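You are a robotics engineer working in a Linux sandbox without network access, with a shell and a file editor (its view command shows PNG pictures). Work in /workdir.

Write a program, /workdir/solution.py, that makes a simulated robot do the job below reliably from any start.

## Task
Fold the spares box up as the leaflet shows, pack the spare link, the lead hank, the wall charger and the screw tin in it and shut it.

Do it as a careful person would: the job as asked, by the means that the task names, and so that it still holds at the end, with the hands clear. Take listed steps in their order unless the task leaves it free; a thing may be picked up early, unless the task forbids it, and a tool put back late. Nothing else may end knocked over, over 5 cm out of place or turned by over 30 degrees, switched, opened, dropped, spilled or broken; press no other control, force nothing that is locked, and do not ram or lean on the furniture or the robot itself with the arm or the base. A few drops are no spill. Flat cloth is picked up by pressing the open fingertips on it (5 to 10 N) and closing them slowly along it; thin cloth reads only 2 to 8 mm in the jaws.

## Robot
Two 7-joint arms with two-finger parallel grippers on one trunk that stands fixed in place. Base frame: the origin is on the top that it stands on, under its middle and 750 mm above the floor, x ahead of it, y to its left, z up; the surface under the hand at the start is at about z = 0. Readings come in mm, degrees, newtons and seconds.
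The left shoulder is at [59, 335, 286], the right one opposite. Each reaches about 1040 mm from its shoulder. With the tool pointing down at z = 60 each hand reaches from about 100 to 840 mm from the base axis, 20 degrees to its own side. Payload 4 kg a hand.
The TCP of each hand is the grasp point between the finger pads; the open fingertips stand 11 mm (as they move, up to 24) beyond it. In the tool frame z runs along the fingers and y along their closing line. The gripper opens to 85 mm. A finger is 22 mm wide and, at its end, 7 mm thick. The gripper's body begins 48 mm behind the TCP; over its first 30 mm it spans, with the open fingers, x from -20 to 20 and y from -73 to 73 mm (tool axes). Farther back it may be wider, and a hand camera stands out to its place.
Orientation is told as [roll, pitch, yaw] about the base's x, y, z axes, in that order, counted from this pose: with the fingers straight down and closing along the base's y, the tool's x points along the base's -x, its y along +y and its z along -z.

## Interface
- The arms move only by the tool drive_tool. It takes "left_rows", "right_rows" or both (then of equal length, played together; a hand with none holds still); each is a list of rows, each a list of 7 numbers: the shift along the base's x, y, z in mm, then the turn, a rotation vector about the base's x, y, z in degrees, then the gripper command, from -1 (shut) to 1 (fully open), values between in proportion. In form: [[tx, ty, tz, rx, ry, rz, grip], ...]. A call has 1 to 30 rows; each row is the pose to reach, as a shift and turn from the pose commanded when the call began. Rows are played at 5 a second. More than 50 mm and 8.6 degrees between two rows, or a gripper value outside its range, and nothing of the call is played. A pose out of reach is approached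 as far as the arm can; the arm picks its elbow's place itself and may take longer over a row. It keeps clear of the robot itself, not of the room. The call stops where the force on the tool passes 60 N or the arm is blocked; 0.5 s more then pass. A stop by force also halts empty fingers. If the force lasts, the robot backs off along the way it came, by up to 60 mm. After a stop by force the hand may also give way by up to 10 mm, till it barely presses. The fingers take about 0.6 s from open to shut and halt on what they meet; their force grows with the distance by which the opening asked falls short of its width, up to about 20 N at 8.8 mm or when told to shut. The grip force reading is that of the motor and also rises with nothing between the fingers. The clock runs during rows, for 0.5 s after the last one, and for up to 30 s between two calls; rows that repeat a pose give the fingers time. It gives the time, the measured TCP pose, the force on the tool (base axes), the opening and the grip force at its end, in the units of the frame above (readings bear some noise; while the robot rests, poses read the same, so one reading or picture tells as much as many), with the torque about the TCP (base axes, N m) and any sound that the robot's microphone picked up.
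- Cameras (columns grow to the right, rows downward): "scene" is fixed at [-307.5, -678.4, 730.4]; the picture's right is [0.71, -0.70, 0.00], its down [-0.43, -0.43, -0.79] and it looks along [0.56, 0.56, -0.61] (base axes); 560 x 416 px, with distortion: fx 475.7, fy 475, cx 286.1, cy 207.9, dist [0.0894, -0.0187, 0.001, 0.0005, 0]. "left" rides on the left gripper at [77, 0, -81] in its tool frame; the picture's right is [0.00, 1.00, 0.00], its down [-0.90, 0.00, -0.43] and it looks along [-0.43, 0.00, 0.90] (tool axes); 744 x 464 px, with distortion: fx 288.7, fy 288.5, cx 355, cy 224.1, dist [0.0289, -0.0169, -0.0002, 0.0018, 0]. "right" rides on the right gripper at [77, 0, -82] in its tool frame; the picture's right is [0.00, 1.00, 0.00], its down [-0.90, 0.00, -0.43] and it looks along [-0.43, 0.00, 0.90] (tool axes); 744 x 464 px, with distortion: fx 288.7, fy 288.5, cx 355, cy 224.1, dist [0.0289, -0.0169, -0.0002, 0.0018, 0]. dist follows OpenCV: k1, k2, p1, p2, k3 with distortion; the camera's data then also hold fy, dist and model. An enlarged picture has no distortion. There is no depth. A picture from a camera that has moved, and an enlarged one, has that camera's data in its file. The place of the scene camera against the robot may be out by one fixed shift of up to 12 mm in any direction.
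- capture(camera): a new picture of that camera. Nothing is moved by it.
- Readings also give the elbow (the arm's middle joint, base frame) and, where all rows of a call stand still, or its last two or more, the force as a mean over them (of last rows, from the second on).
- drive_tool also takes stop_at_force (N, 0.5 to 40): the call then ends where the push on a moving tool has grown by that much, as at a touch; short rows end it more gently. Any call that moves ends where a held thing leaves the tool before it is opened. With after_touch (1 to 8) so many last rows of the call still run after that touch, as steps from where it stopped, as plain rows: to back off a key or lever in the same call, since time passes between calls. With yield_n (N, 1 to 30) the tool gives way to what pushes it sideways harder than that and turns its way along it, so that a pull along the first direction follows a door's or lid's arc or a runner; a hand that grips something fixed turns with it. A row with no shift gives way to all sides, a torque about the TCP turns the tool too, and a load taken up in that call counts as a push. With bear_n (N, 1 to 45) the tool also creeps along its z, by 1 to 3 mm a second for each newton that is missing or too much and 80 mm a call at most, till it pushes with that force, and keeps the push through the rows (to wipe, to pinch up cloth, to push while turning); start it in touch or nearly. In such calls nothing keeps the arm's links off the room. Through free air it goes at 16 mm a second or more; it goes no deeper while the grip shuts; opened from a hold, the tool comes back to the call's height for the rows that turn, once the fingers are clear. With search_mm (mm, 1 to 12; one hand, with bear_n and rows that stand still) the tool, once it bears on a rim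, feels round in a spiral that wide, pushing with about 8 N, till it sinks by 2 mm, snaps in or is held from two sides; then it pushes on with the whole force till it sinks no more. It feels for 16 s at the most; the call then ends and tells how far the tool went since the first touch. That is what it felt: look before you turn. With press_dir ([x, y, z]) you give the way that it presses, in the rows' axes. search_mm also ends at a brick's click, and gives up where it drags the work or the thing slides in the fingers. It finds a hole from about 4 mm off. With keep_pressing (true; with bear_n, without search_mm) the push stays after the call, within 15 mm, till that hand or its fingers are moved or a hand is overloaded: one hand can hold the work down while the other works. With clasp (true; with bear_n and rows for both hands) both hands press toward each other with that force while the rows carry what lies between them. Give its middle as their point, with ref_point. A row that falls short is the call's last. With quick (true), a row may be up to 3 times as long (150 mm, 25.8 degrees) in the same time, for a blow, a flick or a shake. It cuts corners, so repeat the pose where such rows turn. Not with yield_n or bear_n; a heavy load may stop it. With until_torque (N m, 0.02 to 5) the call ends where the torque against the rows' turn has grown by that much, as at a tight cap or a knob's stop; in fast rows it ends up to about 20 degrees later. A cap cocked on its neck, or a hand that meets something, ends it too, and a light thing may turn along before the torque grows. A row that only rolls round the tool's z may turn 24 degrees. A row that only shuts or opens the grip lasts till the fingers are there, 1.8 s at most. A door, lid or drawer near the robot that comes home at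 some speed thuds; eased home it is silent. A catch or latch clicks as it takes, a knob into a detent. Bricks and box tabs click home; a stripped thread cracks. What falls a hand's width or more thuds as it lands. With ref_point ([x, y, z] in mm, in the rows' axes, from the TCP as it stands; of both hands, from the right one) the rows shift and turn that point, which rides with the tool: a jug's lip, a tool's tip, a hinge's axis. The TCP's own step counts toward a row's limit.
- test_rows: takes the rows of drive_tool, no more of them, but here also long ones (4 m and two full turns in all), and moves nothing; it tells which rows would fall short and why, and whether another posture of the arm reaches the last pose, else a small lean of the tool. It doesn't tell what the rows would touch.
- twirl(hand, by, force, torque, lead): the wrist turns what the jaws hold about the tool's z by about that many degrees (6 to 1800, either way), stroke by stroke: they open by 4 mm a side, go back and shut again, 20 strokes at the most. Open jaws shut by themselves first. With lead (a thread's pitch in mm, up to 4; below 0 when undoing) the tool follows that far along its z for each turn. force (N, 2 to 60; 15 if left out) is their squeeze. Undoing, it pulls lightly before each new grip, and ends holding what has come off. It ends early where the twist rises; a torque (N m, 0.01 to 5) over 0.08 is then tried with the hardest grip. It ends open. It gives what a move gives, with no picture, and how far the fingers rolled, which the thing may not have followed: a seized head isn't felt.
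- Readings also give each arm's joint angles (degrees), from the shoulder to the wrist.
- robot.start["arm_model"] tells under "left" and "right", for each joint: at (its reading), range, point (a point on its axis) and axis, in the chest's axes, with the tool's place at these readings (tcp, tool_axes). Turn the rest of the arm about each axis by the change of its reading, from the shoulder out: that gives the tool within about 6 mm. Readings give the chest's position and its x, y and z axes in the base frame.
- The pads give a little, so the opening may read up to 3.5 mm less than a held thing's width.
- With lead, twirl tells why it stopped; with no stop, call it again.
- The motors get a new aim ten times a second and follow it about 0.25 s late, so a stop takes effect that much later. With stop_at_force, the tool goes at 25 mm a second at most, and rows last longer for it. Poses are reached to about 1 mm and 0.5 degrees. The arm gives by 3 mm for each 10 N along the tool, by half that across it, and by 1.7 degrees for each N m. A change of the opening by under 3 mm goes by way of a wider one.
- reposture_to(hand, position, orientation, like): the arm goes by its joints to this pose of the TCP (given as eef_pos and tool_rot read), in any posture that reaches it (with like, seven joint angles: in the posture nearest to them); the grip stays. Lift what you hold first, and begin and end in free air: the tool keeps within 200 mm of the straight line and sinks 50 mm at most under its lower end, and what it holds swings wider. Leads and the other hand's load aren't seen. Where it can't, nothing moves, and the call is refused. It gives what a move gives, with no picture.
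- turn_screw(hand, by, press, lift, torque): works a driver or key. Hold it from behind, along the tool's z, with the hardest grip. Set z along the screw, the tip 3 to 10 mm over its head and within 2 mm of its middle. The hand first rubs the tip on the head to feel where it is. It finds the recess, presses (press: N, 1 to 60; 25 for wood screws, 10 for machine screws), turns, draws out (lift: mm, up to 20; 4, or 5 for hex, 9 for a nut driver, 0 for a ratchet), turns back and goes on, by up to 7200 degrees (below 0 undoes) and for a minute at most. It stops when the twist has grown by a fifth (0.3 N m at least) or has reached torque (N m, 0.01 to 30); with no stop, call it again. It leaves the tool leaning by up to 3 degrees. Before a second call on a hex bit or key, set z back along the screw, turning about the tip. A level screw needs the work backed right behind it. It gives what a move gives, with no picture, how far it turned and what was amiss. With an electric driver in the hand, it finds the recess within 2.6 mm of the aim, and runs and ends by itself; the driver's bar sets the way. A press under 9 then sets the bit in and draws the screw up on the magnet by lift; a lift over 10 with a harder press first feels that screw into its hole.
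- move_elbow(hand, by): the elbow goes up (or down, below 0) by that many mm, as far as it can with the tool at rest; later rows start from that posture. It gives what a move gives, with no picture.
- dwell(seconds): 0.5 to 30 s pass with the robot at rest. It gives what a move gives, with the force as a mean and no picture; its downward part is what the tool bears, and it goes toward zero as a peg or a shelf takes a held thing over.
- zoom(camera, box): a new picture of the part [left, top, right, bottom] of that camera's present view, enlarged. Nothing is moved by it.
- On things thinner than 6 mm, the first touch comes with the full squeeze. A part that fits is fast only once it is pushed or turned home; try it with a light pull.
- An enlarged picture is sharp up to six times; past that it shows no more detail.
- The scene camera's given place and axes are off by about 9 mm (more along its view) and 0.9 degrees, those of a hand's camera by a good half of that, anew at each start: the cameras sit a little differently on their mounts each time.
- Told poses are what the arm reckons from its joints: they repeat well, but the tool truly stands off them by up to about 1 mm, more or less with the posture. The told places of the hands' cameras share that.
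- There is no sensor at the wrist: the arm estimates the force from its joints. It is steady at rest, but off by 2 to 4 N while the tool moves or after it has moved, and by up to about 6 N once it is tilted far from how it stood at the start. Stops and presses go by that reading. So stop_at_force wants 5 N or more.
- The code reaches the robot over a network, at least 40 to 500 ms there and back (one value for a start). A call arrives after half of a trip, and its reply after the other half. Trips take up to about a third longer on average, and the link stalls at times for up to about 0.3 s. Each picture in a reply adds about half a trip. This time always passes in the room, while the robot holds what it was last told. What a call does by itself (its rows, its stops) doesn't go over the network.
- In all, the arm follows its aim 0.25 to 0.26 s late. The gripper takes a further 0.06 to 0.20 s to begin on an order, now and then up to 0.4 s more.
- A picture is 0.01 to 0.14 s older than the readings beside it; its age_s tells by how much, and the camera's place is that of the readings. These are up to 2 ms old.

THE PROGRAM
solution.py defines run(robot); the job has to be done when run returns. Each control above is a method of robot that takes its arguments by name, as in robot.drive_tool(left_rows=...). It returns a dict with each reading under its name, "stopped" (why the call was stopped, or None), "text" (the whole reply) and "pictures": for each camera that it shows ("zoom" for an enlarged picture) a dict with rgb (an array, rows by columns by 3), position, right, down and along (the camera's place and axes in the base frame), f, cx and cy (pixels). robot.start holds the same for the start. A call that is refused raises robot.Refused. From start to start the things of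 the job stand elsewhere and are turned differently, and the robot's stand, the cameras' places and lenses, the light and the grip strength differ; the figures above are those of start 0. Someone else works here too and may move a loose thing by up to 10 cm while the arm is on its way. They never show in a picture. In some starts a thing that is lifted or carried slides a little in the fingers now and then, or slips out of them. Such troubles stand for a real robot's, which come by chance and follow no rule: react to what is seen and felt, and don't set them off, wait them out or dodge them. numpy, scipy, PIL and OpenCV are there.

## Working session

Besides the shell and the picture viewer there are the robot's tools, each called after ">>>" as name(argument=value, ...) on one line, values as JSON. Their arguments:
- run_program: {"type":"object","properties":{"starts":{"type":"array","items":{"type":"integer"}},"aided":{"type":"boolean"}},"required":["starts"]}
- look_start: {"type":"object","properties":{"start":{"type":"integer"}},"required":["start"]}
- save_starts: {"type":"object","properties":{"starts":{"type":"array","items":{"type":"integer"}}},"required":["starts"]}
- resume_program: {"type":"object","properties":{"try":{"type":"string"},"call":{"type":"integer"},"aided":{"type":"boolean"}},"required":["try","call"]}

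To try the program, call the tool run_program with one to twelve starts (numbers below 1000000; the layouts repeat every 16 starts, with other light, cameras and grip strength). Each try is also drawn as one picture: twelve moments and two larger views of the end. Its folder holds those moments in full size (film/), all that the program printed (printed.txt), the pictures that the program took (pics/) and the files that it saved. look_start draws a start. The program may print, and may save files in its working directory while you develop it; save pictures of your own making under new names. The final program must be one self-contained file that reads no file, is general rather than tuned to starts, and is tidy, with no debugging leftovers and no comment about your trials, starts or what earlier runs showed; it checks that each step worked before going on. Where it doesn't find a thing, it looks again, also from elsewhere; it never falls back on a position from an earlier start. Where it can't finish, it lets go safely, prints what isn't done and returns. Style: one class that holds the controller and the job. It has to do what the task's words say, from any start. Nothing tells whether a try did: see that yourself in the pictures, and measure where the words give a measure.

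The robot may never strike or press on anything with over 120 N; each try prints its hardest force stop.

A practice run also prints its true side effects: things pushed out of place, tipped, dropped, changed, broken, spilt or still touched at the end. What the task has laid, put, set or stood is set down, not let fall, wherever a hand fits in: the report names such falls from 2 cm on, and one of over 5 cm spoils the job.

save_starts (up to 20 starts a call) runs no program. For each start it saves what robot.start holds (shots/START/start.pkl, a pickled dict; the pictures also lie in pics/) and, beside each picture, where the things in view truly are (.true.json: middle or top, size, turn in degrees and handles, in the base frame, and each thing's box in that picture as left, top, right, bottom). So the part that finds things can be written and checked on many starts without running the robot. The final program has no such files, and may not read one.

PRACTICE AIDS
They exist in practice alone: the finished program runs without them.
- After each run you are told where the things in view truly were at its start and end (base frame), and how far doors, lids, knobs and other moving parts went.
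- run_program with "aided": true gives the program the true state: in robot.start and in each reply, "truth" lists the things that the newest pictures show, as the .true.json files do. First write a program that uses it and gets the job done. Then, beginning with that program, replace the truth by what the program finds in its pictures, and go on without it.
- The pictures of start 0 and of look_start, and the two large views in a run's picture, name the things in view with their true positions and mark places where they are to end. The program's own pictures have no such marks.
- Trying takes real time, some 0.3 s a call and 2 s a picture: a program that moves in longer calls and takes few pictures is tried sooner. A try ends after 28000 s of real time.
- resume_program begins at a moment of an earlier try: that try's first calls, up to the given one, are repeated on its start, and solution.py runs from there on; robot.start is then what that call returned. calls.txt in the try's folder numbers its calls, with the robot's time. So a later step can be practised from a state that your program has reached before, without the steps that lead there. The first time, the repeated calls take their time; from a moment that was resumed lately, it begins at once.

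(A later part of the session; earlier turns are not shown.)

```bash
cd /workdir; cat src/a_head.py src/b_model.py
```

```text
"""Fold the spares box from its flat blank, pack it and shut it.

Lengths are in mm, angles in degrees. The box frame has its origin under the middle of the
floor, u toward the lid and v to the left of that; a box pose is (x, y, direction of u).
A hand pose is (x, y, z, yaw, lean_x, lean_y, opening), where the lean tells how far the wrist
tilts toward x and y.
"""
import itertools
from collections import namedtuple

import cv2
import numpy as np
from scipy.optimize import least_squares
from scipy.spatial.transform import Rotation

HANDS = SIDES = ('left', 'right')
SIGN = {'left': 1, 'right': -1}
OTHER = {'left': 'right', 'right': 'left'}
TOOL_DOWN = np.diag([-1.0, 1.0, -1.0])
SHOULDER = np.array([60.0, 330.0, 286.0])   # the left one; the right arm mirrors the left in all
UPPER_ARM, FOREARM = 421.0, 314.5
WRIST_BACK = 309.5          # from the TCP to the middle of the wrist
JOINT_LIMITS = np.array([175, 126, 175, 180, 175, 117, 175])
REACH = (248, 715)          # how near to its shoulder and how far from it the wrist can be
YAW_RANGE = (12, 343)       # of the left hand, counted from the way that its arm points
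STIFFNESS = 3.0             # N for each mm that the hand is kept from going down
FINGER = 22                 # its width
TRAVEL_Z = 140
HOME = (210, 190, 330, 0, 12, 0, 0)     # where the left hand waits and looks at the box; the right one mirrors it
PARKS = (HOME, (300, 300, 350, 30, 0, 0, 0), (300, 400, 400, 55, 0, 0, 0))   # farther out of the other's way

# The blank: where its creases lie and how wide its panels are.
CARD = 3.0
END = 66.6                  # floor middle to the front and back creases
SIDE = 96.45                # floor middle to the side creases
EAR = 63.2                  # floor middle to the ear creases
WALL = 38.0
LID = 123.0
WING, WING_WIDTH = 92.0, 28.0
FLAP_WIDTH = 29.6
FRONT_WIDTH = 79.7          # front wall, wall top and inner wall together
RIM = 41.0                  # height of the finished walls

# The things to pack, in their order: size, and pose in the box.
THINGS = {
    'spare link': ((109, 19, 16), (35, -25, 90)),
    'lead hank': ((92, 33, 22), (1.5, 53, 0)),
    'wall charger': ((44, 34, 22), (-13, -52, 90)),
    'screw tin': ((35, 35, 18), (-13, 2, 90)),
}
CARRY_Z = 48                # the underside of a carried thing just clears the walls

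# A piece of two-handed work, in the box frame: ways to do it (each a cost and a list of strokes),
# poses in which the other hand may hold the box down, balls that the moving card sweeps through,
# and what follows the strokes: poses in which the other hand may press the tabs home, or more
# strokes for each hand that both make together.
Work = namedtuple('Work', 'ways holds swept presses together', defaults=((), None, {}))


class Trouble(Exception):
    """A step could not be done as meant."""


class Slipped(Trouble):
    """What the hand carried has left it."""


def sin(a):
    return np.sin(np.radians(a))


def cos(a):
    return np.cos(np.radians(a))


def wrap(a, period=360):
    return (a + period / 2) % period - period / 2


def turn(vector):
    """Matrix of a rotation vector, or matrices of many."""
    return Rotation.from_rotvec(np.radians(vector)).as_matrix()


def spin(points, a):
    """Plane points turned about the origin."""
    return np.asarray(points, float) @ np.array([[cos(a), sin(a)], [-sin(a), cos(a)]])


def to_base(points, frame):
    """Points (plane or spatial) of a frame (x, y, angle) in the base frame."""
    points = np.array(points, float)
    points[..., :2] = spin(points[..., :2], frame[2]) + frame[:2]
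    return points


def from_base(points, frame):
    return spin(np.asarray(points, float)[..., :2] - frame[:2], -frame[2])


def tool_axes(poses):
    poses = np.asarray(poses, float)
    zero = np.zeros(poses.shape[:-1])
    lean = turn(np.stack([-poses[..., 5], poses[..., 4], zero], -1))
    return lean @ turn(np.stack([zero, zero, poses[..., 3]], -1)) @ TOOL_DOWN


def yaw_and_lean(axes):
    up = -axes[:, 2]
    lean = np.degrees(np.arccos(np.clip(up[2], -1, 1))) * up[:2] / max(np.linalg.norm(up[:2]), 1e-9)
    level = turn([lean[1], -lean[0], 0]) @ axes @ TOOL_DOWN
    return np.array([np.degrees(np.arctan2(level[1, 0], level[0, 0])), *lean])


def tip_length(opening):
    """How far the fingertips stand beyond the TCP."""
    return np.sqrt(57.5 ** 2 - (opening / 2 - 5.6) ** 2) - 33.1


def tip_pose(tip, yaw, lean=(0, 0), opening=0, pad=(0, 0)):
    """The pose with the middle of the fingertips at tip, or the pad that lies toward pad."""
    pose = np.array([0, 0, 0, yaw, *lean, opening], float)
    axes = tool_axes(pose)
    offset = np.sign(axes[:2, 1] @ pad) * opening / 2
    pose[:3] = np.asarray(tip) - axes @ [0, offset, tip_length(opening)]
    return pose


def holds_at(spots, yaws=range(0, 360, 45), leans=(0, -8, 8, -16, 16)):
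    """Poses with the shut fingertips on any of the spots."""
    return np.array([tip_pose(spot, yaw, lean) for spot in spots for yaw in yaws
                     for lean in itertools.product(leans, (0, -8, 8, -16, 16))])


def placed(hand, poses, frame):
    """Poses of a frame in the base frame, their yaw wound into the hand's range."""
    poses = to_base(poses, frame)
    poses[..., 4:6] = spin(poses[..., 4:6], frame[2])
    middle = SIGN[hand] * (np.mean(YAW_RANGE) - 55)
    poses[..., 3] = middle + wrap(poses[..., 3] + frame[2] - middle)
    return poses


def changed(pose, **values):
    pose = np.array(pose, float)
    for name, value in values.items():
        pose[('x', 'y', 'z', 'yaw', 'lean_x', 'lean_y', 'opening').index(name)] = value
    return pose


def in_steps(start, poses, step=35.0):
    """Rows along the poses, none too long or too sharply turned."""
    rows = []
    for pose in np.asarray(poses, float):
        change = pose - start
        count = int(max(np.linalg.norm(change[:3]) / step, np.linalg.norm(change[3:6]) / 7.5) - 1e-6) + 1
        rows += [np.append(start[:6] + change[:6] * k / count, pose[6]) for k in range(1, count + 1)]
        start = pose
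    return np.array(rows)


def hand_balls(poses, axes=None):
    """Balls (x, y, z, radius) that enclose the hand, its camera and the wrist at each pose."""
    poses = np.atleast_2d(np.asarray(poses, float))
    axes = tool_axes(poses) if axes is None else axes
    opening = poses[:, 6]
    share, tip = opening / 85, tip_length(opening)
    balls = [(0, 0, -105, 40), (0, 0, -145, 46), (0, 0, -190, 47), (0, 0, -235, 47), (0, 0, -280, 48),
             (0, 0, -320, 52), (-40, 0, -85, 22), (-40, 0, -108, 22), (80, 0, -93, 24), (52, 0, -108, 12)]
    for side in (1, -1):
        balls += [(0, side * (opening / 2 + 4), tip - 11, 11), (0, side * (opening / 2 + 4), tip - 30, 12),
                  (0, side * 15, -65, 25), (55, side * 25, -160, 28),
                  (0, side * (20 + 42 * share), -22 - 18 * share, 15),
                  (0, side * (36 + 26 * share), -42 - 19 * share, 15),
                  (0, side * (52 + 10 * share), -62 - 20 * share, 15)]
    balls = np.stack([np.stack(np.broadcast_arrays(*ball, opening)[:4], -1) for ball in balls], 1)
    balls[..., :3] = poses[:, None, :3] + np.einsum('nij,nkj->nki', axes, balls[..., :3])
    return balls


def gaps(balls, others):
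    """For each set of balls, its least distance from any of the others."""
    others = others.reshape(-1, 4)
    flat = balls.reshape(-1, 4)
    square = (flat[:, :3] ** 2).sum(1)[:, None] + (others[:, :3] ** 2).sum(1) - 2 * flat[:, :3] @ others[:, :3].T
    apart = (np.sqrt(np.maximum(square, 0)) - others[:, 3]).min(1) - flat[:, 3]
    return apart.reshape(balls.shape[:-1]).min(-1)


def wrists(poses):
    return poses[..., :3] - WRIST_BACK * tool_axes(poses)[..., 2]


def arm_line(hand, poses):
    """From the shoulder to the wrist, for the right arm mirrored."""
    return wrists(poses) * [1, SIGN[hand], 1] - SHOULDER


def posture(hand, pose):
    """Joint angles for a pose that keep the elbow up, a little outward, and no joint near its end."""
    line = arm_line(hand, pose)
    span = np.linalg.norm(line)
    bend = np.degrees(np.arccos(np.clip((span ** 2 - UPPER_ARM ** 2 - FOREARM ** 2) / (2 * UPPER_ARM * FOREARM), -1, 1)))
    slope = np.degrees(np.arccos(line[2] / span) - np.arctan2(FOREARM * sin(bend), UPPER_ARM + FOREARM * cos(bend)))
    heading = np.degrees(np.arctan2(line[1], line[0]))
    tool = tool_axes(pose * [1, 1, 1, SIGN[hand], 1, SIGN[hand], 1]) @ turn([0, 0, 180])
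    options = []
    for swivel in np.array([4, 10, 16, 22, 30, 40]) * np.clip(slope / 25 - 0.3, 0, 1):
        upper = turn(-swivel * line / span) @ turn([0, 0, heading]) @ turn([0, slope, 0])
        shoulder = Rotation.from_matrix(upper).as_euler('ZYZ', degrees=True) * [-1, 1, 1] if swivel else (-heading, slope, 0)
        wrist = Rotation.from_matrix((upper @ turn([0, bend, 0])).T @ tool).as_euler('ZYZ', degrees=True)
        for wrist in (wrist, wrap(wrist * [1, -1, 1] + [180, 0, 180])):
            joints = np.array([*shoulder, bend, *wrist])
            margin = min((JOINT_LIMITS - np.abs(joints)).min(), 30)
            options.append((margin - 0.5 * abs(swivel - 16) - 0.15 * abs(joints[4]), joints))
    return max(options, key=lambda option: option[0])[1]


def swing_balls(hand, start, goal, joints):
    """Balls that enclose hand and forearm while the joints go from one pose's angles to another's."""
    joints = np.linspace(*joints, 24)
    mirror = np.array([1, SIGN[hand], 1])
    upper = Rotation.from_euler('ZYZ', joints[:, :3] * [-1, 1, 1], degrees=True)
    fore = upper * Rotation.from_euler('Y', joints[:, 3:4], degrees=True)
    axes = (fore * Rotation.from_euler('ZYZ', joints[:, 4:] + [0, 0, 180], degrees=True)).as_matrix() * np.outer(mirror, mirror)
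    elbow = (SHOULDER + upper.apply([0, 0, UPPER_ARM])) * mirror
    wrist = elbow + fore.apply([0, 0, FOREARM]) * mirror
    poses = np.linspace(start, goal, len(joints))
    tcp = wrist + WRIST_BACK * axes[:, :, 2]
    error = np.linspace(start[:3] - tcp[0], goal[:3] - tcp[-1], len(joints))     # the links are a little offset
    poses[:, :3] = tcp + error
    forearm = np.linspace(elbow, wrist + error, 7, axis=1)
    return np.concatenate([hand_balls(poses, axes), np.insert(forearm, 3, 46, axis=2)], axis=1)


def from_pole(hand, pose):
    """How far the upper arm and the forearm stay from the stand's pole."""
    heading, slope = posture(hand, pose)[:2]
    shoulder = SHOULDER * [1, SIGN[hand], 1]
    elbow = shoulder + UPPER_ARM * np.array([sin(slope) * cos(heading), -SIGN[hand] * sin(slope) * sin(heading), cos(slope)])
    return from_stand(np.vstack([np.linspace(shoulder, elbow, 12)[6:], np.linspace(elbow, wrists(pose), 12)])).min() - 46


def from_stand(points):
    """How far points lie from the robot's stand: its foot, bracket and leaning pole, and the arms' bases."""
    x, y, z = np.moveaxis(points[..., :3], -1, 0)
    return np.min([np.hypot(np.maximum(np.hypot(x, y) - 40, 0), np.maximum(z - 90, 0)),
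                   np.linalg.norm(np.maximum([np.abs(x + 10) - 78, np.abs(y) - 18, np.abs(z - 96) - 6], 0), axis=0),
                   np.hypot(x + np.maximum(z - 105, 0) / 6, y) - 20,
                   np.hypot(np.hypot(x - SHOULDER[0], np.abs(y) - SHOULDER[1]), np.maximum(z - 300, 0)) - 52], axis=0)


def outside(points, frame, size):
    """How far plane points lie outside a rectangle about a frame's origin (below 0 inside)."""
    over = np.abs(from_base(points, frame)) - np.asarray(size[:2]) / 2
    return np.linalg.norm(np.maximum(over, 0), axis=-1) + np.minimum(over.max(-1), 0)


def along_outline(corners, step):
    """Points along a closed outline."""
    corners = np.asarray(corners, float)
    return np.vstack([np.linspace(a, b, int(np.linalg.norm(b - a) / step) + 1, endpoint=False)
                      for a, b in zip(corners, np.roll(corners, -1, 0))])


def mirrored(half):
    return [*half, *[(u, -v) for u, v in half[::-1]]]


def thing_balls(name, pose, bottom=0):
    length, width, height = THINGS[name][0]
    along = np.linspace(-1, 1, 2 + length // 25) * (length - width) / 2
    return np.array([(*to_base([u, 0], pose), bottom + height / 2, width / 2 + 2) for u in along])


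# Each crease: the crease that carries it, a point on it and the way from it to its panel, and
# that panel's outline; all as on the flat blank. The floor is carried by nothing.
FLOOR = mirrored([(-END, 97), (END, 97)])
CREASES = {
    'front wall': (None, (-END, 0), (-1, 0), mirrored([(-104.5, 97.3), (-END, 97.3)])),
    'wall top': ('front wall', (-104.5, 0), (-1, 0), mirrored([(-111.1, 92.7), (-104.5, 92.7)])),
    'inner wall': ('wall top', (-111.1, 0), (-1, 0), mirrored([(-146.3, 90), (-111.1, 92.7)])),
    'back wall': (None, (END, 0), (1, 0), mirrored([(END, 97.3), (104.5, 97.3)])),
    'lid': ('back wall', (104.5, 0), (1, 0), mirrored([(104.5, WING), (227.5, WING)])),
    'lid flap': ('lid', (227.5, 0), (1, 0), mirrored([(227.5, 87), (257.1, 80)])),
}
for _name, _side in (('left', 1), ('right', -1)):
    for _part, _parent, _point, _out, _outline in (
            ('side', None, (0, SIDE), (0, 1), [(-EAR, SIDE), (-EAR, 134.7), (EAR, 134.7), (EAR, SIDE)]),
            ('front ear', _name + ' side', (-EAR, 0), (-1, 0), [(-EAR, 99), (-112, 99), (-112, 122), (-92.5, 132.5), (-EAR, 132.5)]),
            ('back ear', _name + ' side', (EAR, 0), (1, 0), [(EAR, 100), (EAR, 133), (89.5, 133), (109, 123.5), (109, 100)]),
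            ('lid wing', 'lid', (0, WING), (0, 1), [(111, WING), (144, 120), (209, 120), (220, WING)])):
        CREASES[f'{_name} {_part}'] = (_parent, *[np.multiply(p, (1, _side)) for p in (_point, _out, _outline)])

LEAFLET = (193.0, 420.0, 268.0)     # it stands like a tent: width, length of its ridge, height


def ear_name(side, end):
    return f"{'left' if side > 0 else 'right'} {'back' if end > 0 else 'front'} ear"


def from_leaflet(points, leaflet):
    """How far points lie from the standing leaflet."""
    width, length, height = LEAFLET
    across, along = np.moveaxis(np.abs(from_base(points, leaflet)), -1, 0)
    slope = ((across - width / 2) * height + points[..., 2] * width / 2) / np.hypot(height, width / 2)
    over = np.stack([np.maximum(slope, points[..., 2] - height), along - length / 2], -1)
    return np.linalg.norm(np.maximum(over, 0), axis=-1) + np.minimum(over.max(-1), 0)


def panels(angles, depth=CARD / 2):
    """The panels' outlines in the box frame with the creases at these angles, at a depth in the card."""
    frames = {None: (np.eye(3), np.zeros(3))}
    outlines = [np.column_stack([FLOOR, [depth] * len(FLOOR)])]
    for name, (parent, point, out, outline) in CREASES.items():
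        axes, origin = frames[parent]
        point = np.array([*point, CARD / 2])
        bend = turn(np.multiply((out[1], -out[0], 0), angles[name]))
        frames[name] = axes, origin = axes @ bend, origin + axes @ (point - bend @ point)
        outlines.append(np.column_stack([outline, [depth] * len(outline)]) @ axes.T + origin)
    return outlines
```

```bash
cd /workdir; cat src/c_ctl.py
```

```text
class BoxJob:
    """The controller of both arms and the job that it does."""

    wing_most, flap_most = 115, 175
    back_keys = (135, 156, 167, 178), (90, 80, 80, 90)

    def __init__(self, robot):
        self.robot = robot
        self.state = robot.start
        self.aim = {}                   # the pose last commanded to each hand
        for hand in HANDS:
            self.aim[hand] = np.array([0, 0, 0, 0, 0, 0, min(self.state[hand + '_gripper_width'], 85.0)])
            self.aim[hand] = self.measured(hand)
        self.heard = ''
        self.box = None                 # pose of the box
        self.angles = dict.fromkeys(CREASES, 0.0)
        self.things = {}                # pose of each thing that lies on the table
        self.leaflet = None
        self.wall_x = self.edge_x = np.inf
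        self.unsure = set()             # creases that were worked on since they were last seen
        self.packed = []
        self.load = None                # the hand that carries something
        self.shunned = []               # grips that have not worked
        self.berth = 4                  # kept from the stand; it grows when the robot holds a move back

    # ------------------------------------------------------------------ moving the arms

    def measured(self, hand):
        yaw, *lean = yaw_and_lean(Rotation.from_euler('xyz', self.state[hand + '_tool_rot'], degrees=True).as_matrix() @ TOOL_DOWN)
        last = self.aim[hand]
        return np.array([*self.state[hand + '_eef_pos'], last[3] + wrap(yaw - last[3]), *lean, last[6]])

    def rows(self, hand, poses):
        start = self.aim[hand]
        turns = Rotation.from_matrix(tool_axes(poses) @ tool_axes(start).T).as_rotvec(degrees=True)
        return np.column_stack([poses[:, :3] - start[:3], turns, poses[:, 6] / 42.5 - 1]).tolist()

    def go(self, hand, poses, step=35.0, **options):
        """Lead a hand along the poses. True if a touch that was asked for has ended the move."""
        return self.drive({hand: in_steps(self.aim[hand], poses, step)}, **options)

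    def drive(self, paths, carrying=False, **options):
        """Lead one hand along its rows, or both along equally many."""
        moving, count = list(paths), max(map(len, paths.values()))
        paths = {hand: paths.get(hand, np.tile(self.aim[hand], (count, 1))) for hand in HANDS}
        while len(paths['left']):
            self.state = self.robot.drive_tool(**{hand + '_rows': self.rows(hand, paths[hand][:20]) for hand in moving}, **options)
            text, stopped = self.state['text'], self.state['stopped']
            self.heard += ' '.join(line for line in text.splitlines() if line.startswith('heard'))
            if not stopped and 'short by' not in text:
                self.aim = {hand: path[:20][-1] for hand, path in paths.items()}
                paths = {hand: path[20:] for hand, path in paths.items()}
                continue
            moving = HANDS if stopped else moving
            self.aim.update({hand: self.measured(hand) for hand in moving})
            if not stopped:
                self.berth += 3 * ("robot's body" in text)
                raise Trouble('an arm cannot reach its pose')
            if 'held thing left' not in stopped:
                if 'stop_at_force' in options:
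                    return True
                raise Trouble(stopped)
            if carrying:
                raise Slipped('the hand has lost what it held')
            row = int(stopped.split('row ')[1].split()[0]) - 1      # only the card has slid off a pad: go on
            for hand, path in paths.items():
                self.aim[hand][6] = path[row, 6]
                paths[hand] = np.vstack([np.linspace(self.aim[hand], path[row], 4)[1:-1], path[row:]])
        return False

    def free_room(self, balls):
        """For each set of balls, its least distance from the robot's stand, the wall or the leaflet."""
        room = np.minimum(from_stand(balls) - self.berth, self.wall_x - balls[..., 0])
        if self.leaflet is not None:
            room = np.minimum(room, from_leaflet(balls, self.leaflet))
        return (room - balls[..., 3]).min(-1)

    def room(self, hand, poses, balls=None):
        """For each pose, the least room round the hand or before the end of the arm's range."""
        poses = np.atleast_2d(poses)
        line = arm_line(hand, poses)
        yaw = SIGN[hand] * poses[:, 3] - np.degrees(np.arctan2(line[:, 1], line[:, 0]))
        span = np.linalg.norm(line, axis=1)
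        more_yaw = np.interp(span, (300, 380), (28, 0))     # a folded arm gains it by swinging its elbow
        return np.min([self.free_room(hand_balls(poses) if balls is None else balls),
                       span - REACH[0], REACH[1] - span, yaw - YAW_RANGE[0], YAW_RANGE[1] + more_yaw - yaw], axis=0)

    def arm_balls(self, hand):
        """Balls that enclose a whole arm as it stands."""
        joints = [SHOULDER * [1, SIGN[hand], 1], np.array(self.state[hand + '_elbow']), wrists(self.aim[hand])]
        links = np.vstack([np.linspace(a, b, 9) for a, b in zip(joints, joints[1:])])
        return np.vstack([hand_balls(self.aim[hand])[0], np.column_stack([links, np.full(len(links), 50)])])

    def card_balls(self, above):
        """Balls along the edges of the card, as far as it stands above a height, in the box frame."""
        points = np.vstack([along_outline(panel, 12) for panel in panels(self.angles)])
        points = np.vstack([points[points[:, 2] > above], [0, 0, -1000]])
        return np.column_stack([points, np.full(len(points), 6)])

    def box_balls(self, above):
        return to_base(self.card_balls(above), self.box)

    def clearance(self, hand, poses, others):
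        """The least room along a route, some more balls counted."""
        path = in_steps(poses[0], poses, 25)
        balls = hand_balls(path)
        return min(self.room(hand, path, balls).min(), gaps(balls, np.vstack(others)).min())

    @staticmethod
    def home(hand, place=HOME):
        return np.array(place, float) * [1, SIGN[hand], 1, SIGN[hand], 1, SIGN[hand], 1]

    def routes(self, hand, start, goal):
        """Routes by the joints between two poses in free air, those with room first."""
        others = np.vstack([self.arm_balls(OTHER[hand]), *([] if self.box is None else [self.box_balls(5)])])

        def least_room(balls):
            return min(self.free_room(balls).min(), gaps(balls, others).min())

        enough = min(least_room(hand_balls([start, goal])), 16) - 3
        stops = [None, *itertools.product((250, 170, 330), SIGN[hand] * np.array([110, 200, 20, -80]))]
        tight = []
        for stop, rise, sink in itertools.product(stops, (0, 240, 340), (0, 240, 340)):
            up, over = changed(start, z=max(rise, start[2])), changed(goal, z=max(sink, goal[2]))
            poses = [start, up, *([changed(pose, x=stop[0], y=stop[1]) for pose in (up, over)] if stop else []), over, goal]
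            poses = [start] + [pose for last, pose in zip(poses, poses[1:]) if np.abs(pose - last)[:6].max() > 1]
            joints = [self.state[hand + '_joint angles']] + [posture(hand, pose) for pose in poses[1:]]
            room = min((least_room(swing_balls(hand, *poses[k:k + 2], joints[k:k + 2])) for k in range(len(poses) - 1)), default=enough)
            if room >= enough:
                yield poses[1:]
            elif room > min(enough, 0) - 5:
                tight.append((room, poses[1:]))
        yield from (poses for _, poses in sorted(tight, key=lambda route: -route[0]))

    def travel(self, hand, goal):
        """Go straight up, across by the joints, so that the elbow keeps its place, and straight down."""
        if np.abs(self.aim[hand] - goal).max() < 2:
            return
        if self.aim[hand][2] < TRAVEL_Z - 1:
            up = changed(self.aim[hand], z=TRAVEL_Z)
            self.go(hand, [up, changed(up, opening=goal[6])], 45)
        over = changed(goal, z=max(goal[2], TRAVEL_Z))
        for _ in range(4):
            for route in itertools.islice(self.routes(hand, self.aim[hand], over), 6):
                if not route or self.swing(hand, route[0]):
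                    break
            else:
                raise Trouble(f'the {hand} hand has no free way')
            if all(self.swing(hand, pose) for pose in route[1:]):
                return np.abs(self.aim[hand] - goal).max() > 0.1 and self.go(hand, [over, goal], 45)
        raise Trouble(f'the {hand} hand has no free way')

    def swing(self, hand, pose):
        """Go to a pose by the joints. False if the robot will not."""
        orientation = Rotation.from_matrix(tool_axes(pose) @ TOOL_DOWN).as_euler('xyz', degrees=True)
        try:
            self.state = self.robot.reposture_to(hand=hand, position=pose[:3].tolist(), orientation=orientation.tolist(),
                                                 like=posture(hand, pose).tolist())
        except self.robot.Refused:
            return False
        self.aim[hand] = changed(pose, opening=self.aim[hand][6])
        if self.state['stopped']:
            self.aim = {each: self.measured(each) for each in HANDS}
            raise Trouble(self.state['stopped'])
        return True

    def go_home(self, *hands):
        """Take the hands to their waiting places; one that is hemmed in by the other goes second."""
        first, *others = hands or sorted(HANDS, key=lambda hand: self.aim[hand][2])
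        try:
            self.travel(first, self.home(first))
        except Trouble:
            self.travel(OTHER[first], self.home(OTHER[first], PARKS[-1]))
            others = first, OTHER[first]
        for hand in others:
            self.travel(hand, self.home(hand))

    def make_way(self, hand, path):
        """Take the other hand out of the way of this one's path."""
        balls = hand_balls([*path, *[changed(pose, z=TRAVEL_Z) for pose in path]])
        places = [self.home(OTHER[hand], place) for place in PARKS]
        self.travel(OTHER[hand], max(places, key=lambda place: min(gaps(hand_balls(place), balls).min(), 40)))

    # ------------------------------------------------------------------ working on the box

    def footprint(self):
        """Points round the card as it now stands, in the box frame."""
        corners = np.vstack([panel[:, :2] for panel in panels(self.angles)])
        return along_outline(cv2.convexHull(corners.astype(np.float32))[:, 0], 12)

    def box_room(self, footprint, box):
        points = to_base(footprint, box)
        room = self.wall_x - points[:, 0].max()
        if self.leaflet is not None:
            room = min(room, outside(points, self.leaflet, LEAFLET).min())
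        return room

    def choices(self, work):
        """Each way to do the work with all its poses, and the holds that stay out of its way."""
        hold_balls = hand_balls(work.holds)
        card = self.card_balls(work.holds[:, 2].min() - 17)
        clear = gaps(hold_balls, np.vstack([card, *work.swept])) > -1
        holds, hold_balls = work.holds[clear], hold_balls[clear]
        choices = []
        for cost, strokes in work.ways:
            poses = np.vstack(strokes)
            poses = np.vstack([poses, *[changed(poses[k], z=max(z, poses[k, 2])) for k in (0, -1) for z in (90, 170)]])
            poses = poses[np.unique(np.round(poses / 9), axis=0, return_index=True)[1]]
            apart = gaps(hold_balls, hand_balls(poses))
            push = strokes[0][-1][:2] - strokes[0][0][:2]
            lever = np.abs((holds[:, :2] - strokes[0][0][:2]) @ spin(push, 90)) / (np.linalg.norm(push) + 0.1)
            costs = cost + 0.4 * np.hypot(holds[:, 4], holds[:, 5]) + 0.15 * lever
            keep = apart > 5
            presses = work.presses
            if presses is not None:
                presses = presses[gaps(hand_balls(presses), hand_balls(strokes[-1])) > 5]
            if keep.any() and (presses is None or len(presses)):
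                choices.append((costs[keep], strokes, poses, holds[keep], hold_balls[keep], apart[keep], presses))
        return choices

    def cast(self, choices, box, margin):
        """The best (hand, strokes, hold, press) with the box at this pose, or None."""
        best, top = None, -np.inf
        for costs, strokes, poses, holds, hold_balls, apart, presses in choices:
            for hand in HANDS:
                path = placed(hand, poses, box)
                room, press = self.room(hand, path).min(), None
                if presses is not None and room >= margin:
                    pressing = placed(OTHER[hand], presses, box)
                    rooms = np.minimum(self.room(OTHER[hand], pressing), SIGN[hand] * (path[0, 1] - pressing[:, 1]) - 60)
                    pick = np.argmax(np.minimum(rooms, 14) - 0.3 * np.abs(presses[:, 5]) - 3 * np.abs(sin(presses[:, 3])) - 0.01 * np.abs(pressing[:, 3]))
                    room, press = min(room, rooms[pick]), presses[pick]
                if room < margin:
                    continue
                held = placed(OTHER[hand], holds, box)
                own_side = (SIGN[hand] * wrists(path)[:, 1]).min() - SIGN[hand] * wrists(held)[:, 1] - 40
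                rooms = np.min([self.room(OTHER[hand], held, to_base(hold_balls, box)), apart + 3, own_side], axis=0)
                scores = np.minimum(np.minimum(rooms, room), 14) - costs + 0.15 * min(SIGN[hand] * path[0, 1], 0)
                scores -= 0.01 * (np.abs(held[:, 3]) + abs(path[0, 3]))
                scores[rooms < margin] = -np.inf
                if scores.max() > top:
                    best, top = (hand, strokes, holds[scores.argmax()], press), scores.max()
        return best

    def stage_for(self, cast, wanted):
        """The box pose nearest to the wanted one at which the work can be done."""
        footprint = self.footprint()
        shifts = np.array(list(itertools.product(range(-100, 101, 10), range(-80, 91, 10), (0, -8, 8))), float)
        for shift in shifts[np.argsort(np.linalg.norm(shifts * [1, 1, 3], axis=1), kind='stable')]:
            box = wanted + shift
            if self.box_room(footprint, box) >= 8 and cast(box, 6):
                return box
        raise Trouble('there is no room to work on the box')

    def set_up(self, work, wanted):
        """Bring the box to where the work can be done and clear the table round it."""
        choices = self.choices(work)

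        def cast_at(box, margin):
            rooms = [self.room(hand, placed(hand, np.vstack(strokes), box)).min() for hand, strokes in work.together.items()]
            return min(rooms, default=margin) >= margin and self.cast(choices, box, margin)

        for _ in range(4):
            cast = abs(wrap(self.box[2] - wanted[2])) < 90 and cast_at(self.box, 1)
            if not cast:
                self.move_box(self.stage_for(cast_at, wanted))
            elif not self.clear_table([self.box], hand_balls(placed(cast[0], np.vstack(cast[1]), self.box))):
                return cast
            self.see_box()
        raise Trouble('the box does not come to rest where it can be worked on')

    def perform(self, work, wanted):
        """One hand holds the box down while the other makes the strokes."""
        hand, strokes, hold, press = self.set_up(work, wanted)
        holder = OTHER[hand]
        hold = placed(holder, hold, self.box)
        self.travel(holder, changed(hold, z=hold[2] + 100))
        self.check_box(holder)
        self.press(holder, hold, 34)
        self.travel(hand, placed(hand, strokes[0][0], self.box))
        box, anchor = self.box, self.measured(holder)[:2]
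        for stroke in strokes:
            self.go(hand, placed(hand, stroke, self.box))
            self.box = box + np.append(self.measured(holder)[:2] - anchor, 0)     # it slides with the holder
        if press is not None:
            self.press_tabs(hand, press)
        if work.together:
            self.join_in(holder, work.together)
        self.go_home(hand, holder)

    def press(self, hand, pose, force):
        """Come down on what lies under the fingertips at this pose and bear on it."""
        self.go(hand, [changed(pose, z=pose[2] + dz) for dz in (20, 10, 3, -2, -7)])
        self.bear(hand, force)

    def bear(self, hand, force):
        """Make a hand that presses down press with this force."""
        missing = force - self.state[hand + '_wrist_force'][2]
        self.go(hand, [changed(self.aim[hand], z=self.aim[hand][2] - np.clip(missing / STIFFNESS, -3, 9))])

    def move_box(self, goal, sides=SIDES):
        """Pinch a raised side, which squares it, and slide the box; to turn it round, lift it over the things."""
        swing = wrap(goal[2] - self.box[2])
        raised = [SIGN[name] for name in sides if self.angles[name + ' side'] > 55]
        if not raised:
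            return self.drag_box(goal)
        lift = 36 if abs(swing) > 90 else 0
        height = 27 if self.packed else 12
        best, top = None, -np.inf
        for swing in ([swing, swing - 360 * np.sign(swing)] if lift else [swing]):
            boxes = self.box_path(goal, swing)
            for hand, side, u, yaw, lean in itertools.product(HANDS, raised, (35, 0, -30), (0, 180), (0, 10, -10)):
                grip = tip_pose([u, side * SIDE, height], yaw, (lean, 0))
                path = np.array([placed(hand, grip, box) for box in boxes])
                path[:, 3] = path[0, 3] + boxes[:, 2] - boxes[0, 2]
                room = self.room(hand, [changed(pose, opening=36) for pose in path]).min()
                score = min(room, 20) - 0.4 * abs(lean) - 0.05 * abs(u - 35)
                if room > 0 and score > top:
                    best, top = (hand, grip, side, boxes, path), score
        if best is None:
            raise Trouble('no hand can move the box')
        hand, grip, side, boxes, path = best
        if self.clear_table(boxes[-1:] if lift else boxes):
            return
        lean_out = 12 * cos(self.angles['left side' if side > 0 else 'right side'])

        def astride(pose, box, opening):
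            shift = spin([0, side * (opening / 12 + lean_out / 2)], box[2])
            return changed(pose, x=pose[0] + shift[0], y=pose[1] + shift[1], opening=opening)

        self.make_way(hand, path)
        self.travel(hand, changed(astride(path[0], boxes[0], 36), z=path[0, 2] + 100))
        self.check_box(hand)
        self.go(hand, [astride(path[0], boxes[0], 36)])
        self.go(hand, [astride(path[0], boxes[0], 18), path[0], path[0], path[0]])
        width = self.state[hand + '_gripper_width']
        if not 0.5 < width < 7:
            self.go(hand, [changed(path[0], opening=36)])
            self.go_home(hand)
            raise Trouble('the hand has missed the side of the box')
        path[:, 2] += lift
        end = changed(path[-1], z=path[-1, 2] - lift)
        self.go(hand, [*path, end], 15, carrying=True)
        self.box = np.array(goal, float)
        self.go(hand, [astride(end, goal, 18), astride(end, goal, 36), astride(end, goal, 36)])
        self.go_home(hand)

    def box_path(self, goal, swing):
        """Box poses on the way to the goal. A long swing is made first, away from the post."""
        end = self.box[2] + swing
        keys = [self.box, *([(*self.box[:2], end)] if abs(swing) > 90 else []), (*goal[:2], end)]
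        return np.vstack([np.linspace(a, b, int(np.abs(np.subtract(b, a)).max() / 6) + 2) for a, b in zip(keys, keys[1:])])

    def drag_box(self, goal):
        """Press both fingertips on the flat blank and slide it."""
        goal = np.array([*goal[:2], self.box[2] + np.clip(wrap(goal[2] - self.box[2]), -10, 10)])
        boxes = self.box_path(goal, goal[2] - self.box[2])
        if self.clear_table(boxes):
            return
        options = [(hand, np.array([placed(hand, tip_pose([u, 0, CARD - 4], yaw, opening=60), box) for box in boxes]))
                   for hand in HANDS for u in (45, 0) for yaw in (0, 180)]
        hand, path = max(options, key=lambda option: min(self.room(*option).min(), 20))
        self.make_way(hand, path)
        self.travel(hand, changed(path[0], z=path[0, 2] + 100))
        self.check_box(hand)
        self.go(hand, [*[changed(path[0], z=path[0, 2] + dz) for dz in (20, 10, 4)], *path])
        self.box = goal
        self.go_home(hand)
```

```bash
cd /workdir; cat src/d_ops.py src/g_job.py
```

```text
    # ------------------------------------------------------------------ the strokes of each fold

    @staticmethod
    def across(crease, out, camera):
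        """A maker of poses whose outer pad (or inner one) is x outside a crease and z above the table."""
        out = np.array(out, float)
        yaw = np.degrees(np.arctan2(out[1], out[0])) + 90 * camera

        def at(x, z, opening=60, lean=4.8, pad=1):
            return tip_pose([*(crease + x * out), z], yaw, lean * out, opening, pad * out)
        return at

    @staticmethod
    def prise(at, width, bite):
        """Strokes that press a pad on a panel's edge and take it up by friction, half way."""
        return [[at(width + 6, z) for z in (9, 3, -0.8, -0.8)] + [at(width + x, -0.8 + min(x, 0) / 15) for x in np.linspace(3, -bite, 7)],
                [at((width - bite) * cos(a), (width - 3) * sin(a) - 0.8 - bite / 15) for a in (4, 10, 17, 24, 31, 38, 45)]]

    def panel_work(self, creases, out, width, r, most, bite, spots):
        """Prise a panel up, get under it and bend it far over, so that it springs back to upright."""
        ways = []
        for (rank, crease), camera in itertools.product(enumerate(creases), (1, -1)):
            at = self.across(crease, out, camera)

            def over(a):
                push = np.interp(a, (most - 25, most), (0, 7))
                return at(r * cos(a) + 1.5 * sin(a), 1.5 + r * sin(a) - 1.5 * cos(a) - push, 46)

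            ways.append((rank, [
                *self.prise(at, width, bite),
                [at(0.8 * width, 0.45 * width), at(width + 4, 8), at(width + 5, 3, 46), at(width + 5, 2, 46)],
                [at(width * cos(a) - 2, max(2, width * sin(a) - 11), 46) for a in range(20, 81, 10)] + [at(1.5, r - 2, 46)],
                [*map(over, np.linspace(100, most - 28, 4)), *[over(most - a) for a in (20, 13, 6, 0, 0, 0)]],
                [*map(over, np.linspace(most - 15, 90, 5)), at(12, r, 46), at(14, r + 22, 46)]]))
        return Work(ways, holds_at(spots), [])

    def side_work(self, side, attempt=0):
        return self.panel_work([(u, side * SIDE) for u in (45, 20, -20, -45)], (0, side), WALL, 33, 168, 14 + 3 * attempt,
                               [(u, -side * 50, CARD) for u in (-20, 0, 20)])

    def wing_work(self, side, attempt):
        return self.panel_work([(u, side * WING) for u in (176, 160)], (0, side), WING_WIDTH, 21, self.wing_most, 15 + 3 * attempt,
                               [(u, -side * 50, CARD) for u in (165, 185)])

    def flap_work(self, attempt):
        return self.panel_work([(END + WALL + LID, v) for v in (30, -30, 50, -50)], (1, 0), FLAP_WIDTH, 22.5, self.flap_most, 24 + 2 * attempt,
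                               [(160, v, CARD) for v in (-50, -25, 0, 25, 50)])

    def ear_work(self, side, end):
        """Sweep an ear round, right up to the side, so that it springs back to square.

        The pad starts low and rises as it goes: else the side tips in and the ear digs into the card."""
        most = 160 if end > 0 else 152
        start = self.angles[ear_name(side, end)] - 16
        keys = np.array([(-62, 25, 41, 8), (-30, 28, 22, 8), (0, 40, 1, 9), (30, 39, -15, 14), (60, 28, -27, 20), (90, 13, -32, 24)])
        ways = []
        for tilt, yaw in itertools.product(((0, 3), (0, -3), (0, -8), (9, -6), (-9, -6), (14, -9), (-14, -9)), (0, 180)):
            def at(along, out, z, opening):
                return tip_pose([end * (EAR + along), side * (99 + out), z], yaw, (tilt[0], side * tilt[1]), opening, (0, side))

            def pad(a):
                return at(*[np.interp(a, keys[:, 0], keys[:, k]) for k in (1, 2, 3)], 36)

            def shut(a):
                return at(35 * cos(a), 1 - 35 * sin(a), 24, 0)

            ways.append((0.4 * abs(tilt[0]) - 0.5 * tilt[1], [
                [*map(pad, np.linspace(start, 90, 11)), *map(shut, (68, 68, *np.linspace(80, most, 6)))],
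                [*map(shut, range(most, 34, -20))]]))
        return Work(ways, holds_at([(u, -side * v, CARD) for u in (0, 25, -25) for v in (45, 62)]), [])

    def front_work(self, strokes, places):
        ways = [(0, strokes(self.across((-END, side * v), (-1, 0), camera)))
                for v, side, camera in itertools.product(places, (1, -1), (1, -1))]
        return Work(ways, holds_at([(u, v, CARD) for u in (0, 18) for v in (0, -25, 25, -55, 55)]), [])

    def curl_work(self, attempt):
        """Fold the inner wall flat onto the front wall, so that it springs back to a right angle.

        Pushing along the inner wall as it rises makes its own crease give way, not the wall top's."""
        def strokes(at):
            return [self.prise(at, FRONT_WIDTH, 16)[0],
                    [at(x, z, 60, lean) for x, z, lean in ((63.5, 1, 4.5), (63, 3.5, 3), (62.5, 6.5, 0))],
                    [at(x, z, 60, lean) for x, z, lean in ((61.5, 9, -3), (60, 12, -6))],
                    [at(x, z, 60, lean) for x, z, lean in ((58, 15, -9), (55.5, 18, -12))],
                    [at(x, z, 60, lean) for x, z, lean in ((53, 21, -14), (50, 23.5, -14))],
                    [at(x, z, 60, lean) for x, z, lean in ((46, 26, -14), (42, 27, -14))],
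                    [at(x, z, 60, lean) for x, z, lean in ((58, 24, -7), (74, 16, 0), (82, 10, 0))],
                    [at(*p, 60, 0) for p in ((72, 10), (66, 13), (61, 18), (56, 24), (51, 27))],
                    [at(*p, 60, 0) for p in ((46, 28), (40, 27), (34, 25))],
                    [at(*p, 60, 0) for p in ((29, 22), (25, 18), (22, 13))],
                    [at(*p, 60, 0) for p in ((20, 9), (19, 6))],
                    [at(*p, 60, 0) for p in ((21, 15), (28, 30), (42, 34), (56, 34))]]
        return self.front_work(strokes, (32, 22, 10))

    def roll_work(self, attempt):
        """Raise the front wall, roll the inner wall over the ears and pinch the two together."""
        width = WALL + 6 * cos(self.angles['wall top'])

        def strokes(at):
            return [[at(width + 10, 20, 68), at(width + 10, 5, 68), *self.prise(at, width, 11)[0][3:]],
                    self.prise(at, width, 11)[1],
                    [at(x, z, 60, lean) for x, z, lean in ((20, 28, 7), (15, 31, 9), (11, 34, 12), (8, 37, 15), (5, 39, 18),
                                                           (3, 41, 20), (1, 42, 22), (-1, 42.5, 23))],
                    [at(-1, 42.5, opening, 23) for opening in (55, 50, 45, 40, 36, 32, 29, 29, 29)],
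                    [at(*p) for p in ((0, 40, 29, 21), (1, 37, 29, 18), (2, 34, 29, 14), (2, 32, 29, 9))],
                    [at(*p) for p in ((2, 30, 29, 4), (2, 27, 29, 0), (2, 24, 29, 0), (2, 21, 29, 0))],
                    [at(*p, 0) for p in ((2, 18, 26), (2, 15, 23), (2, 13, 19), (2, 12, 16))],
                    [at(2, 12, 12, 0), at(1, 12, 8, 0)],
                    [at(-4.5, 12, 0, 0)] * 3]
        presses = [tip_pose([-END, side * v, RIM], yaw, (0, side * lean))
                   for side, v, yaw, lean in itertools.product((1, -1), (50, 70, 80), range(0, 360, 90), (0, 7, 14, -7))]
        return self.front_work(strokes, (45, 34, 56))._replace(presses=np.array(presses))

    def press_tabs(self, hand, press):
        """While one hand pinches the front wall, the other presses on its top till the tabs click."""
        for _ in range(3):
            if self.state[hand + '_gripper_width'] > 13:
                self.go(hand, [self.aim[hand]] * 6)
        if not 4 < self.state[hand + '_gripper_width'] < 22:
            raise Trouble('the inner wall has not rolled over')
        presser = OTHER[hand]
        u, v = from_base(self.measured(hand), self.box)
        press = placed(presser, changed(press, x=u + 2), self.box)
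        self.travel(presser, changed(press, z=press[2] + 12))
        self.heard = ''
        self.go(presser, [changed(press, z=press[2] + dz) for dz in (4, 0, -4, -8)])
        pinch = self.aim[hand]
        for force in (42, 48, 51, 51, 51):
            if self.heard.count('click') < 2:
                self.bear(presser, force)
                self.go(hand, [changed(pinch, opening=self.state[hand + '_gripper_width'] + 3)] * 2)
                self.go(hand, [pinch, pinch, changed(pinch, z=pinch[2] - 4)])
        if self.heard.count('click') < 2:
            raise Trouble('the tabs have not clicked')
        top = placed(hand, tip_pose([u, v, RIM], pinch[3] - self.box[2]), self.box)
        self.go(hand, [changed(pinch, opening=24)] * 2 + [changed(top, z=top[2] + 10, opening=w) for w in (24, 0, 0)])
        self.go(hand, [changed(top, z=top[2] + dz) for dz in (3, -2, -6, -9, -9, 0, 10)])

    @staticmethod
    def on_lid(slope, wall, along=LID, inward=-CARD / 2):
        """A point of the lid, as its distance beyond the back crease and its height."""
        return spin((WALL, 0), wall) + spin((along, inward), slope) + (0, CARD / 2)

    def lift_work(self, attempt):
        """Pinch the flap and swing the lid up, so that the back wall's crease is the first to give way."""
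        start, bent = self.angles['back wall'], self.angles['lid']
        ways = []
        for v, camera in itertools.product((30, -30, 55, -55), (1, -1)):
            at = self.across((END, v), (1, 0), camera)

            def held(wall, opening=0, above=0):
                return at(*self.on_lid(wall + bent, wall, LID + 1, 11 + above), opening, max(-wall - bent, -36), 0)

            ways.append((0, [[held(start, 30, 30), held(start, 30), held(start, 14), *[held(start)] * 3],
                             [held(wall) for wall in np.linspace(start, 68 + 8 * attempt, 16)],
                             [held(wall) for wall in range(62, 25, -6)],
                             [held(26, 20), held(26, 36), held(26, 36, 30)]]))
        return Work(ways, holds_at([(-END + 2, v, RIM) for v in (80, -80, 55, -55)]))

    def shut_work(self, attempt):
        """Push the lid up and over, then bring it down with both hands, each with a finger outside a wing.

        The wings spring outward and so hold the lid shut. It is held back until the flap is in."""
        bent = self.angles['lid']
        start = self.angles['back wall'] + bent

        def at(side, slope, squeeze=0, behind=0, push=0):
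            wall = min(slope - bent, np.interp(slope, self.back_keys[0], self.back_keys[1]))
            x, z = self.on_lid(slope, wall, 87) if slope > 90 else self.on_lid(slope, wall) - (0, np.interp(slope, (30, 90), (50, 36)))
            along, inward = np.array([[cos(slope), 0, sin(slope)], [-sin(slope), 0, cos(slope)]])
            reach = np.interp(slope, (70, 120, 150, 166), (0, 1, 1, 0))
            jaw = reach * (16 * along + (13.5 + 3 * squeeze) * inward) + [0, side * (60 - 19 * squeeze), 0]   # from pad to pad
            opening = 63.5 - 16.5 * squeeze
            tilt = np.interp(slope, (70, 120, 130, 148), (0, 22, 22, 13))
            across = side * jaw / np.linalg.norm(jaw)
            wide = np.cross(across, [-sin(tilt), 0, -cos(tilt)])
            axes = np.column_stack([wide, across, np.cross(wide, across)])
            axes /= np.linalg.norm(axes, axis=0)
            ahead, back = np.array([[edge, -side * opening / 2, tip_length(opening)] for edge in (11, -11)]) @ axes.T
            tcp = [END + x + behind, side * 47, max(z, 4) - push] - ahead - inward * max((back - ahead) @ inward, 0)
            return np.array([*tcp, *yaw_and_lean(axes), opening])

        ways = [(0, [[at(side, start, behind=16), *[at(side, slope) for slope in np.linspace(start, 130, 22)]]]) for side in (1, -1)]
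        together = {hand: [[at(side, 130, behind=6, push=-6), at(side, 130)],
                           [at(side, 130, squeeze) for squeeze in (0.2, 0.4, 0.6, 0.8, 1, 1, 1)],
                           [at(side, slope, 1) for slope in range(132, 141, 2)],
                           [at(side, slope, 1) for slope in range(142, 151, 2)],
                           [at(side, 150, squeeze) for squeeze in (0.8, 0.6, 0.4, 0.2, 0, 0)],
                           [at(side, slope) for slope in (153, 156, 159, 162, 165)],
                           [at(side, slope) for slope in (167, 169, 171)],
                           [at(side, slope) for slope in (174, 177, 180, 180)],
                           [at(side, 180, push=push) for push in (1.5, 3, 3, 3)],
                           [at(side, 180, push=push) for push in (0, -3, -10, -25)]] for hand, side in SIGN.items()}
        swept = [(END + x, v, z, 0) for slope in range(90, 135, 7) for width in (0, 26) for v in np.linspace(-85, 85, 18)
                 for x, z in [self.on_lid(slope, 90, *spin((width, 0), self.angles['lid flap']) + (LID, 0))]]
        return Work(ways, holds_at([(-END - 1.5, v, RIM) for v in (76, -76, 60, -60)], (0, 180), (0, -6)), [swept], together=together)

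    def join_in(self, holder, strokes):
        """The hand that held the box down goes to the lid, and both make their strokes together."""
        self.angles['back wall'], self.angles['lid'] = 90, 40
        self.travel(holder, changed(placed(holder, strokes[holder][0][0], self.box), z=185))
        self.go(holder, placed(holder, strokes[holder][0], self.box))
        for k in range(1, len(strokes[holder])):
            if self.drive({hand: placed(hand, strokes[hand][k], self.box) for hand in HANDS}, stop_at_force=25):
                raise Trouble('the lid has met the walls')

    # ------------------------------------------------------------------ the job

    def back_off(self):
        """After trouble: put down what is held, free the fingers and take both hands away."""
        widths = {hand: self.state[hand + '_gripper_width'] for hand in HANDS}
        if self.load and widths[self.load] > 1:
            try:
                self.set_down(self.load, 10)
            except Slipped:
                pass
        for hand in sorted(HANDS, key=widths.get, reverse=True):    # a hand that holds the box down leaves last
            if self.aim[hand][2] < TRAVEL_Z + 40 and widths[hand] > 1:
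                on_card = not self.load and outside(self.aim[hand], self.box, (400, 2 * SIDE + 40)) < 0
                self.go(hand, [changed(self.measured(hand), opening=min(widths[hand] + (36 if on_card else 11), 85))] * 4)
            if self.aim[hand][2] < TRAVEL_Z + 40:
                self.go(hand, [changed(self.aim[hand], z=max(self.aim[hand][2] + 30, TRAVEL_Z))])
        self.load = None
        self.go_home()

    def until(self, what, done, act, tries=4):
        """Look, and act until the look shows that the step is done."""
        for attempt in range(tries + 1):
            if done():
                return
            if attempt == tries:
                raise Trouble(f'could not {what}')
            try:
                act(attempt)
            except Trouble as trouble:
                print(f'While trying to {what}: {trouble}.')
                self.back_off()

    def stage(self, x, facing=0):
        """The box pose to start from when a place for some work is sought."""
        y = 35.0
        if self.leaflet is not None and self.leaflet[0] > 0:
            near = np.abs(self.leaflet[1]) - LEAFLET[1] / 2
            y = -np.sign(self.leaflet[1]) * max(y, 180 - near)
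        return np.array([min(x, self.wall_x - 268), y, facing], float)

    def fold(self, name, least, work, wanted):
        def act(attempt):
            try:
                for side in SIDES:
                    if name == 'front wall' and self.angles[side + ' side'] < 83:
                        self.move_box(self.box, [side])
                        self.unsure.add(side + ' side')
                        self.see_box()
                self.perform(work(attempt), wanted)
            finally:
                self.unsure.add(name)

        def done():
            self.see_box()
            return self.angles[name] + (name == 'inner wall') * self.angles['wall top'] >= least

        self.until(f'fold the {name}', done, act)

    def fold_tray(self):
        facing = 0 if abs(wrap(self.box[2])) < 90 else 180
        wanted = self.stage(222, facing)
        order = sorted(SIDES, key=lambda name: not self.cast(self.choices(self.side_work(SIGN[name])), self.box, 2))
        for name in order:
            self.fold(f'{name} side', 76, lambda attempt: self.side_work(SIGN[name], attempt), wanted)
        for name in order[::-1]:
            self.fold(f'{name} back ear', 80, lambda _: self.ear_work(SIGN[name], 1), wanted)
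            self.fold(f'{name} front ear', 55, lambda _: self.ear_work(SIGN[name], -1), wanted)
        self.fold('inner wall', 55, self.curl_work, wanted)
        self.fold('front wall', 85, self.roll_work, wanted)

    def fold_lid(self):
        wanted = self.stage(min(160, self.edge_x - 205))
        for name in SIDES:
            self.fold(f'{name} lid wing', 55, lambda attempt: self.wing_work(SIGN[name], attempt), wanted)
        self.fold('lid flap', 60, self.flap_work, wanted)

    def pack(self):
        for name, (_, place) in THINGS.items():
            def done():
                self.see_box()
                self.see_things()
                return self.is_packed(name)

            def act(_):
                self.carry(name, [(*to_base(place[:2], self.box), self.box[2] + place[2], CARD)])

            self.until(f'pack the {name}', done, act, 6)
            self.packed.append(name)

    def is_packed(self, name):
        balls = thing_balls(name, self.things[name])
        return bool((np.abs(from_base(balls, self.box) - (2, 0)) + balls[:, 3:] < (END - 2, SIDE)).all())

    def shut(self):
        self.fold('back wall', 12, self.lift_work, self.stage(175))
        self.fold('lid', 83, self.shut_work, self.stage(175))

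    def do(self):
        self.survey()
        self.fold_tray()
        self.fold_lid()
        self.pack()
        self.shut()
```

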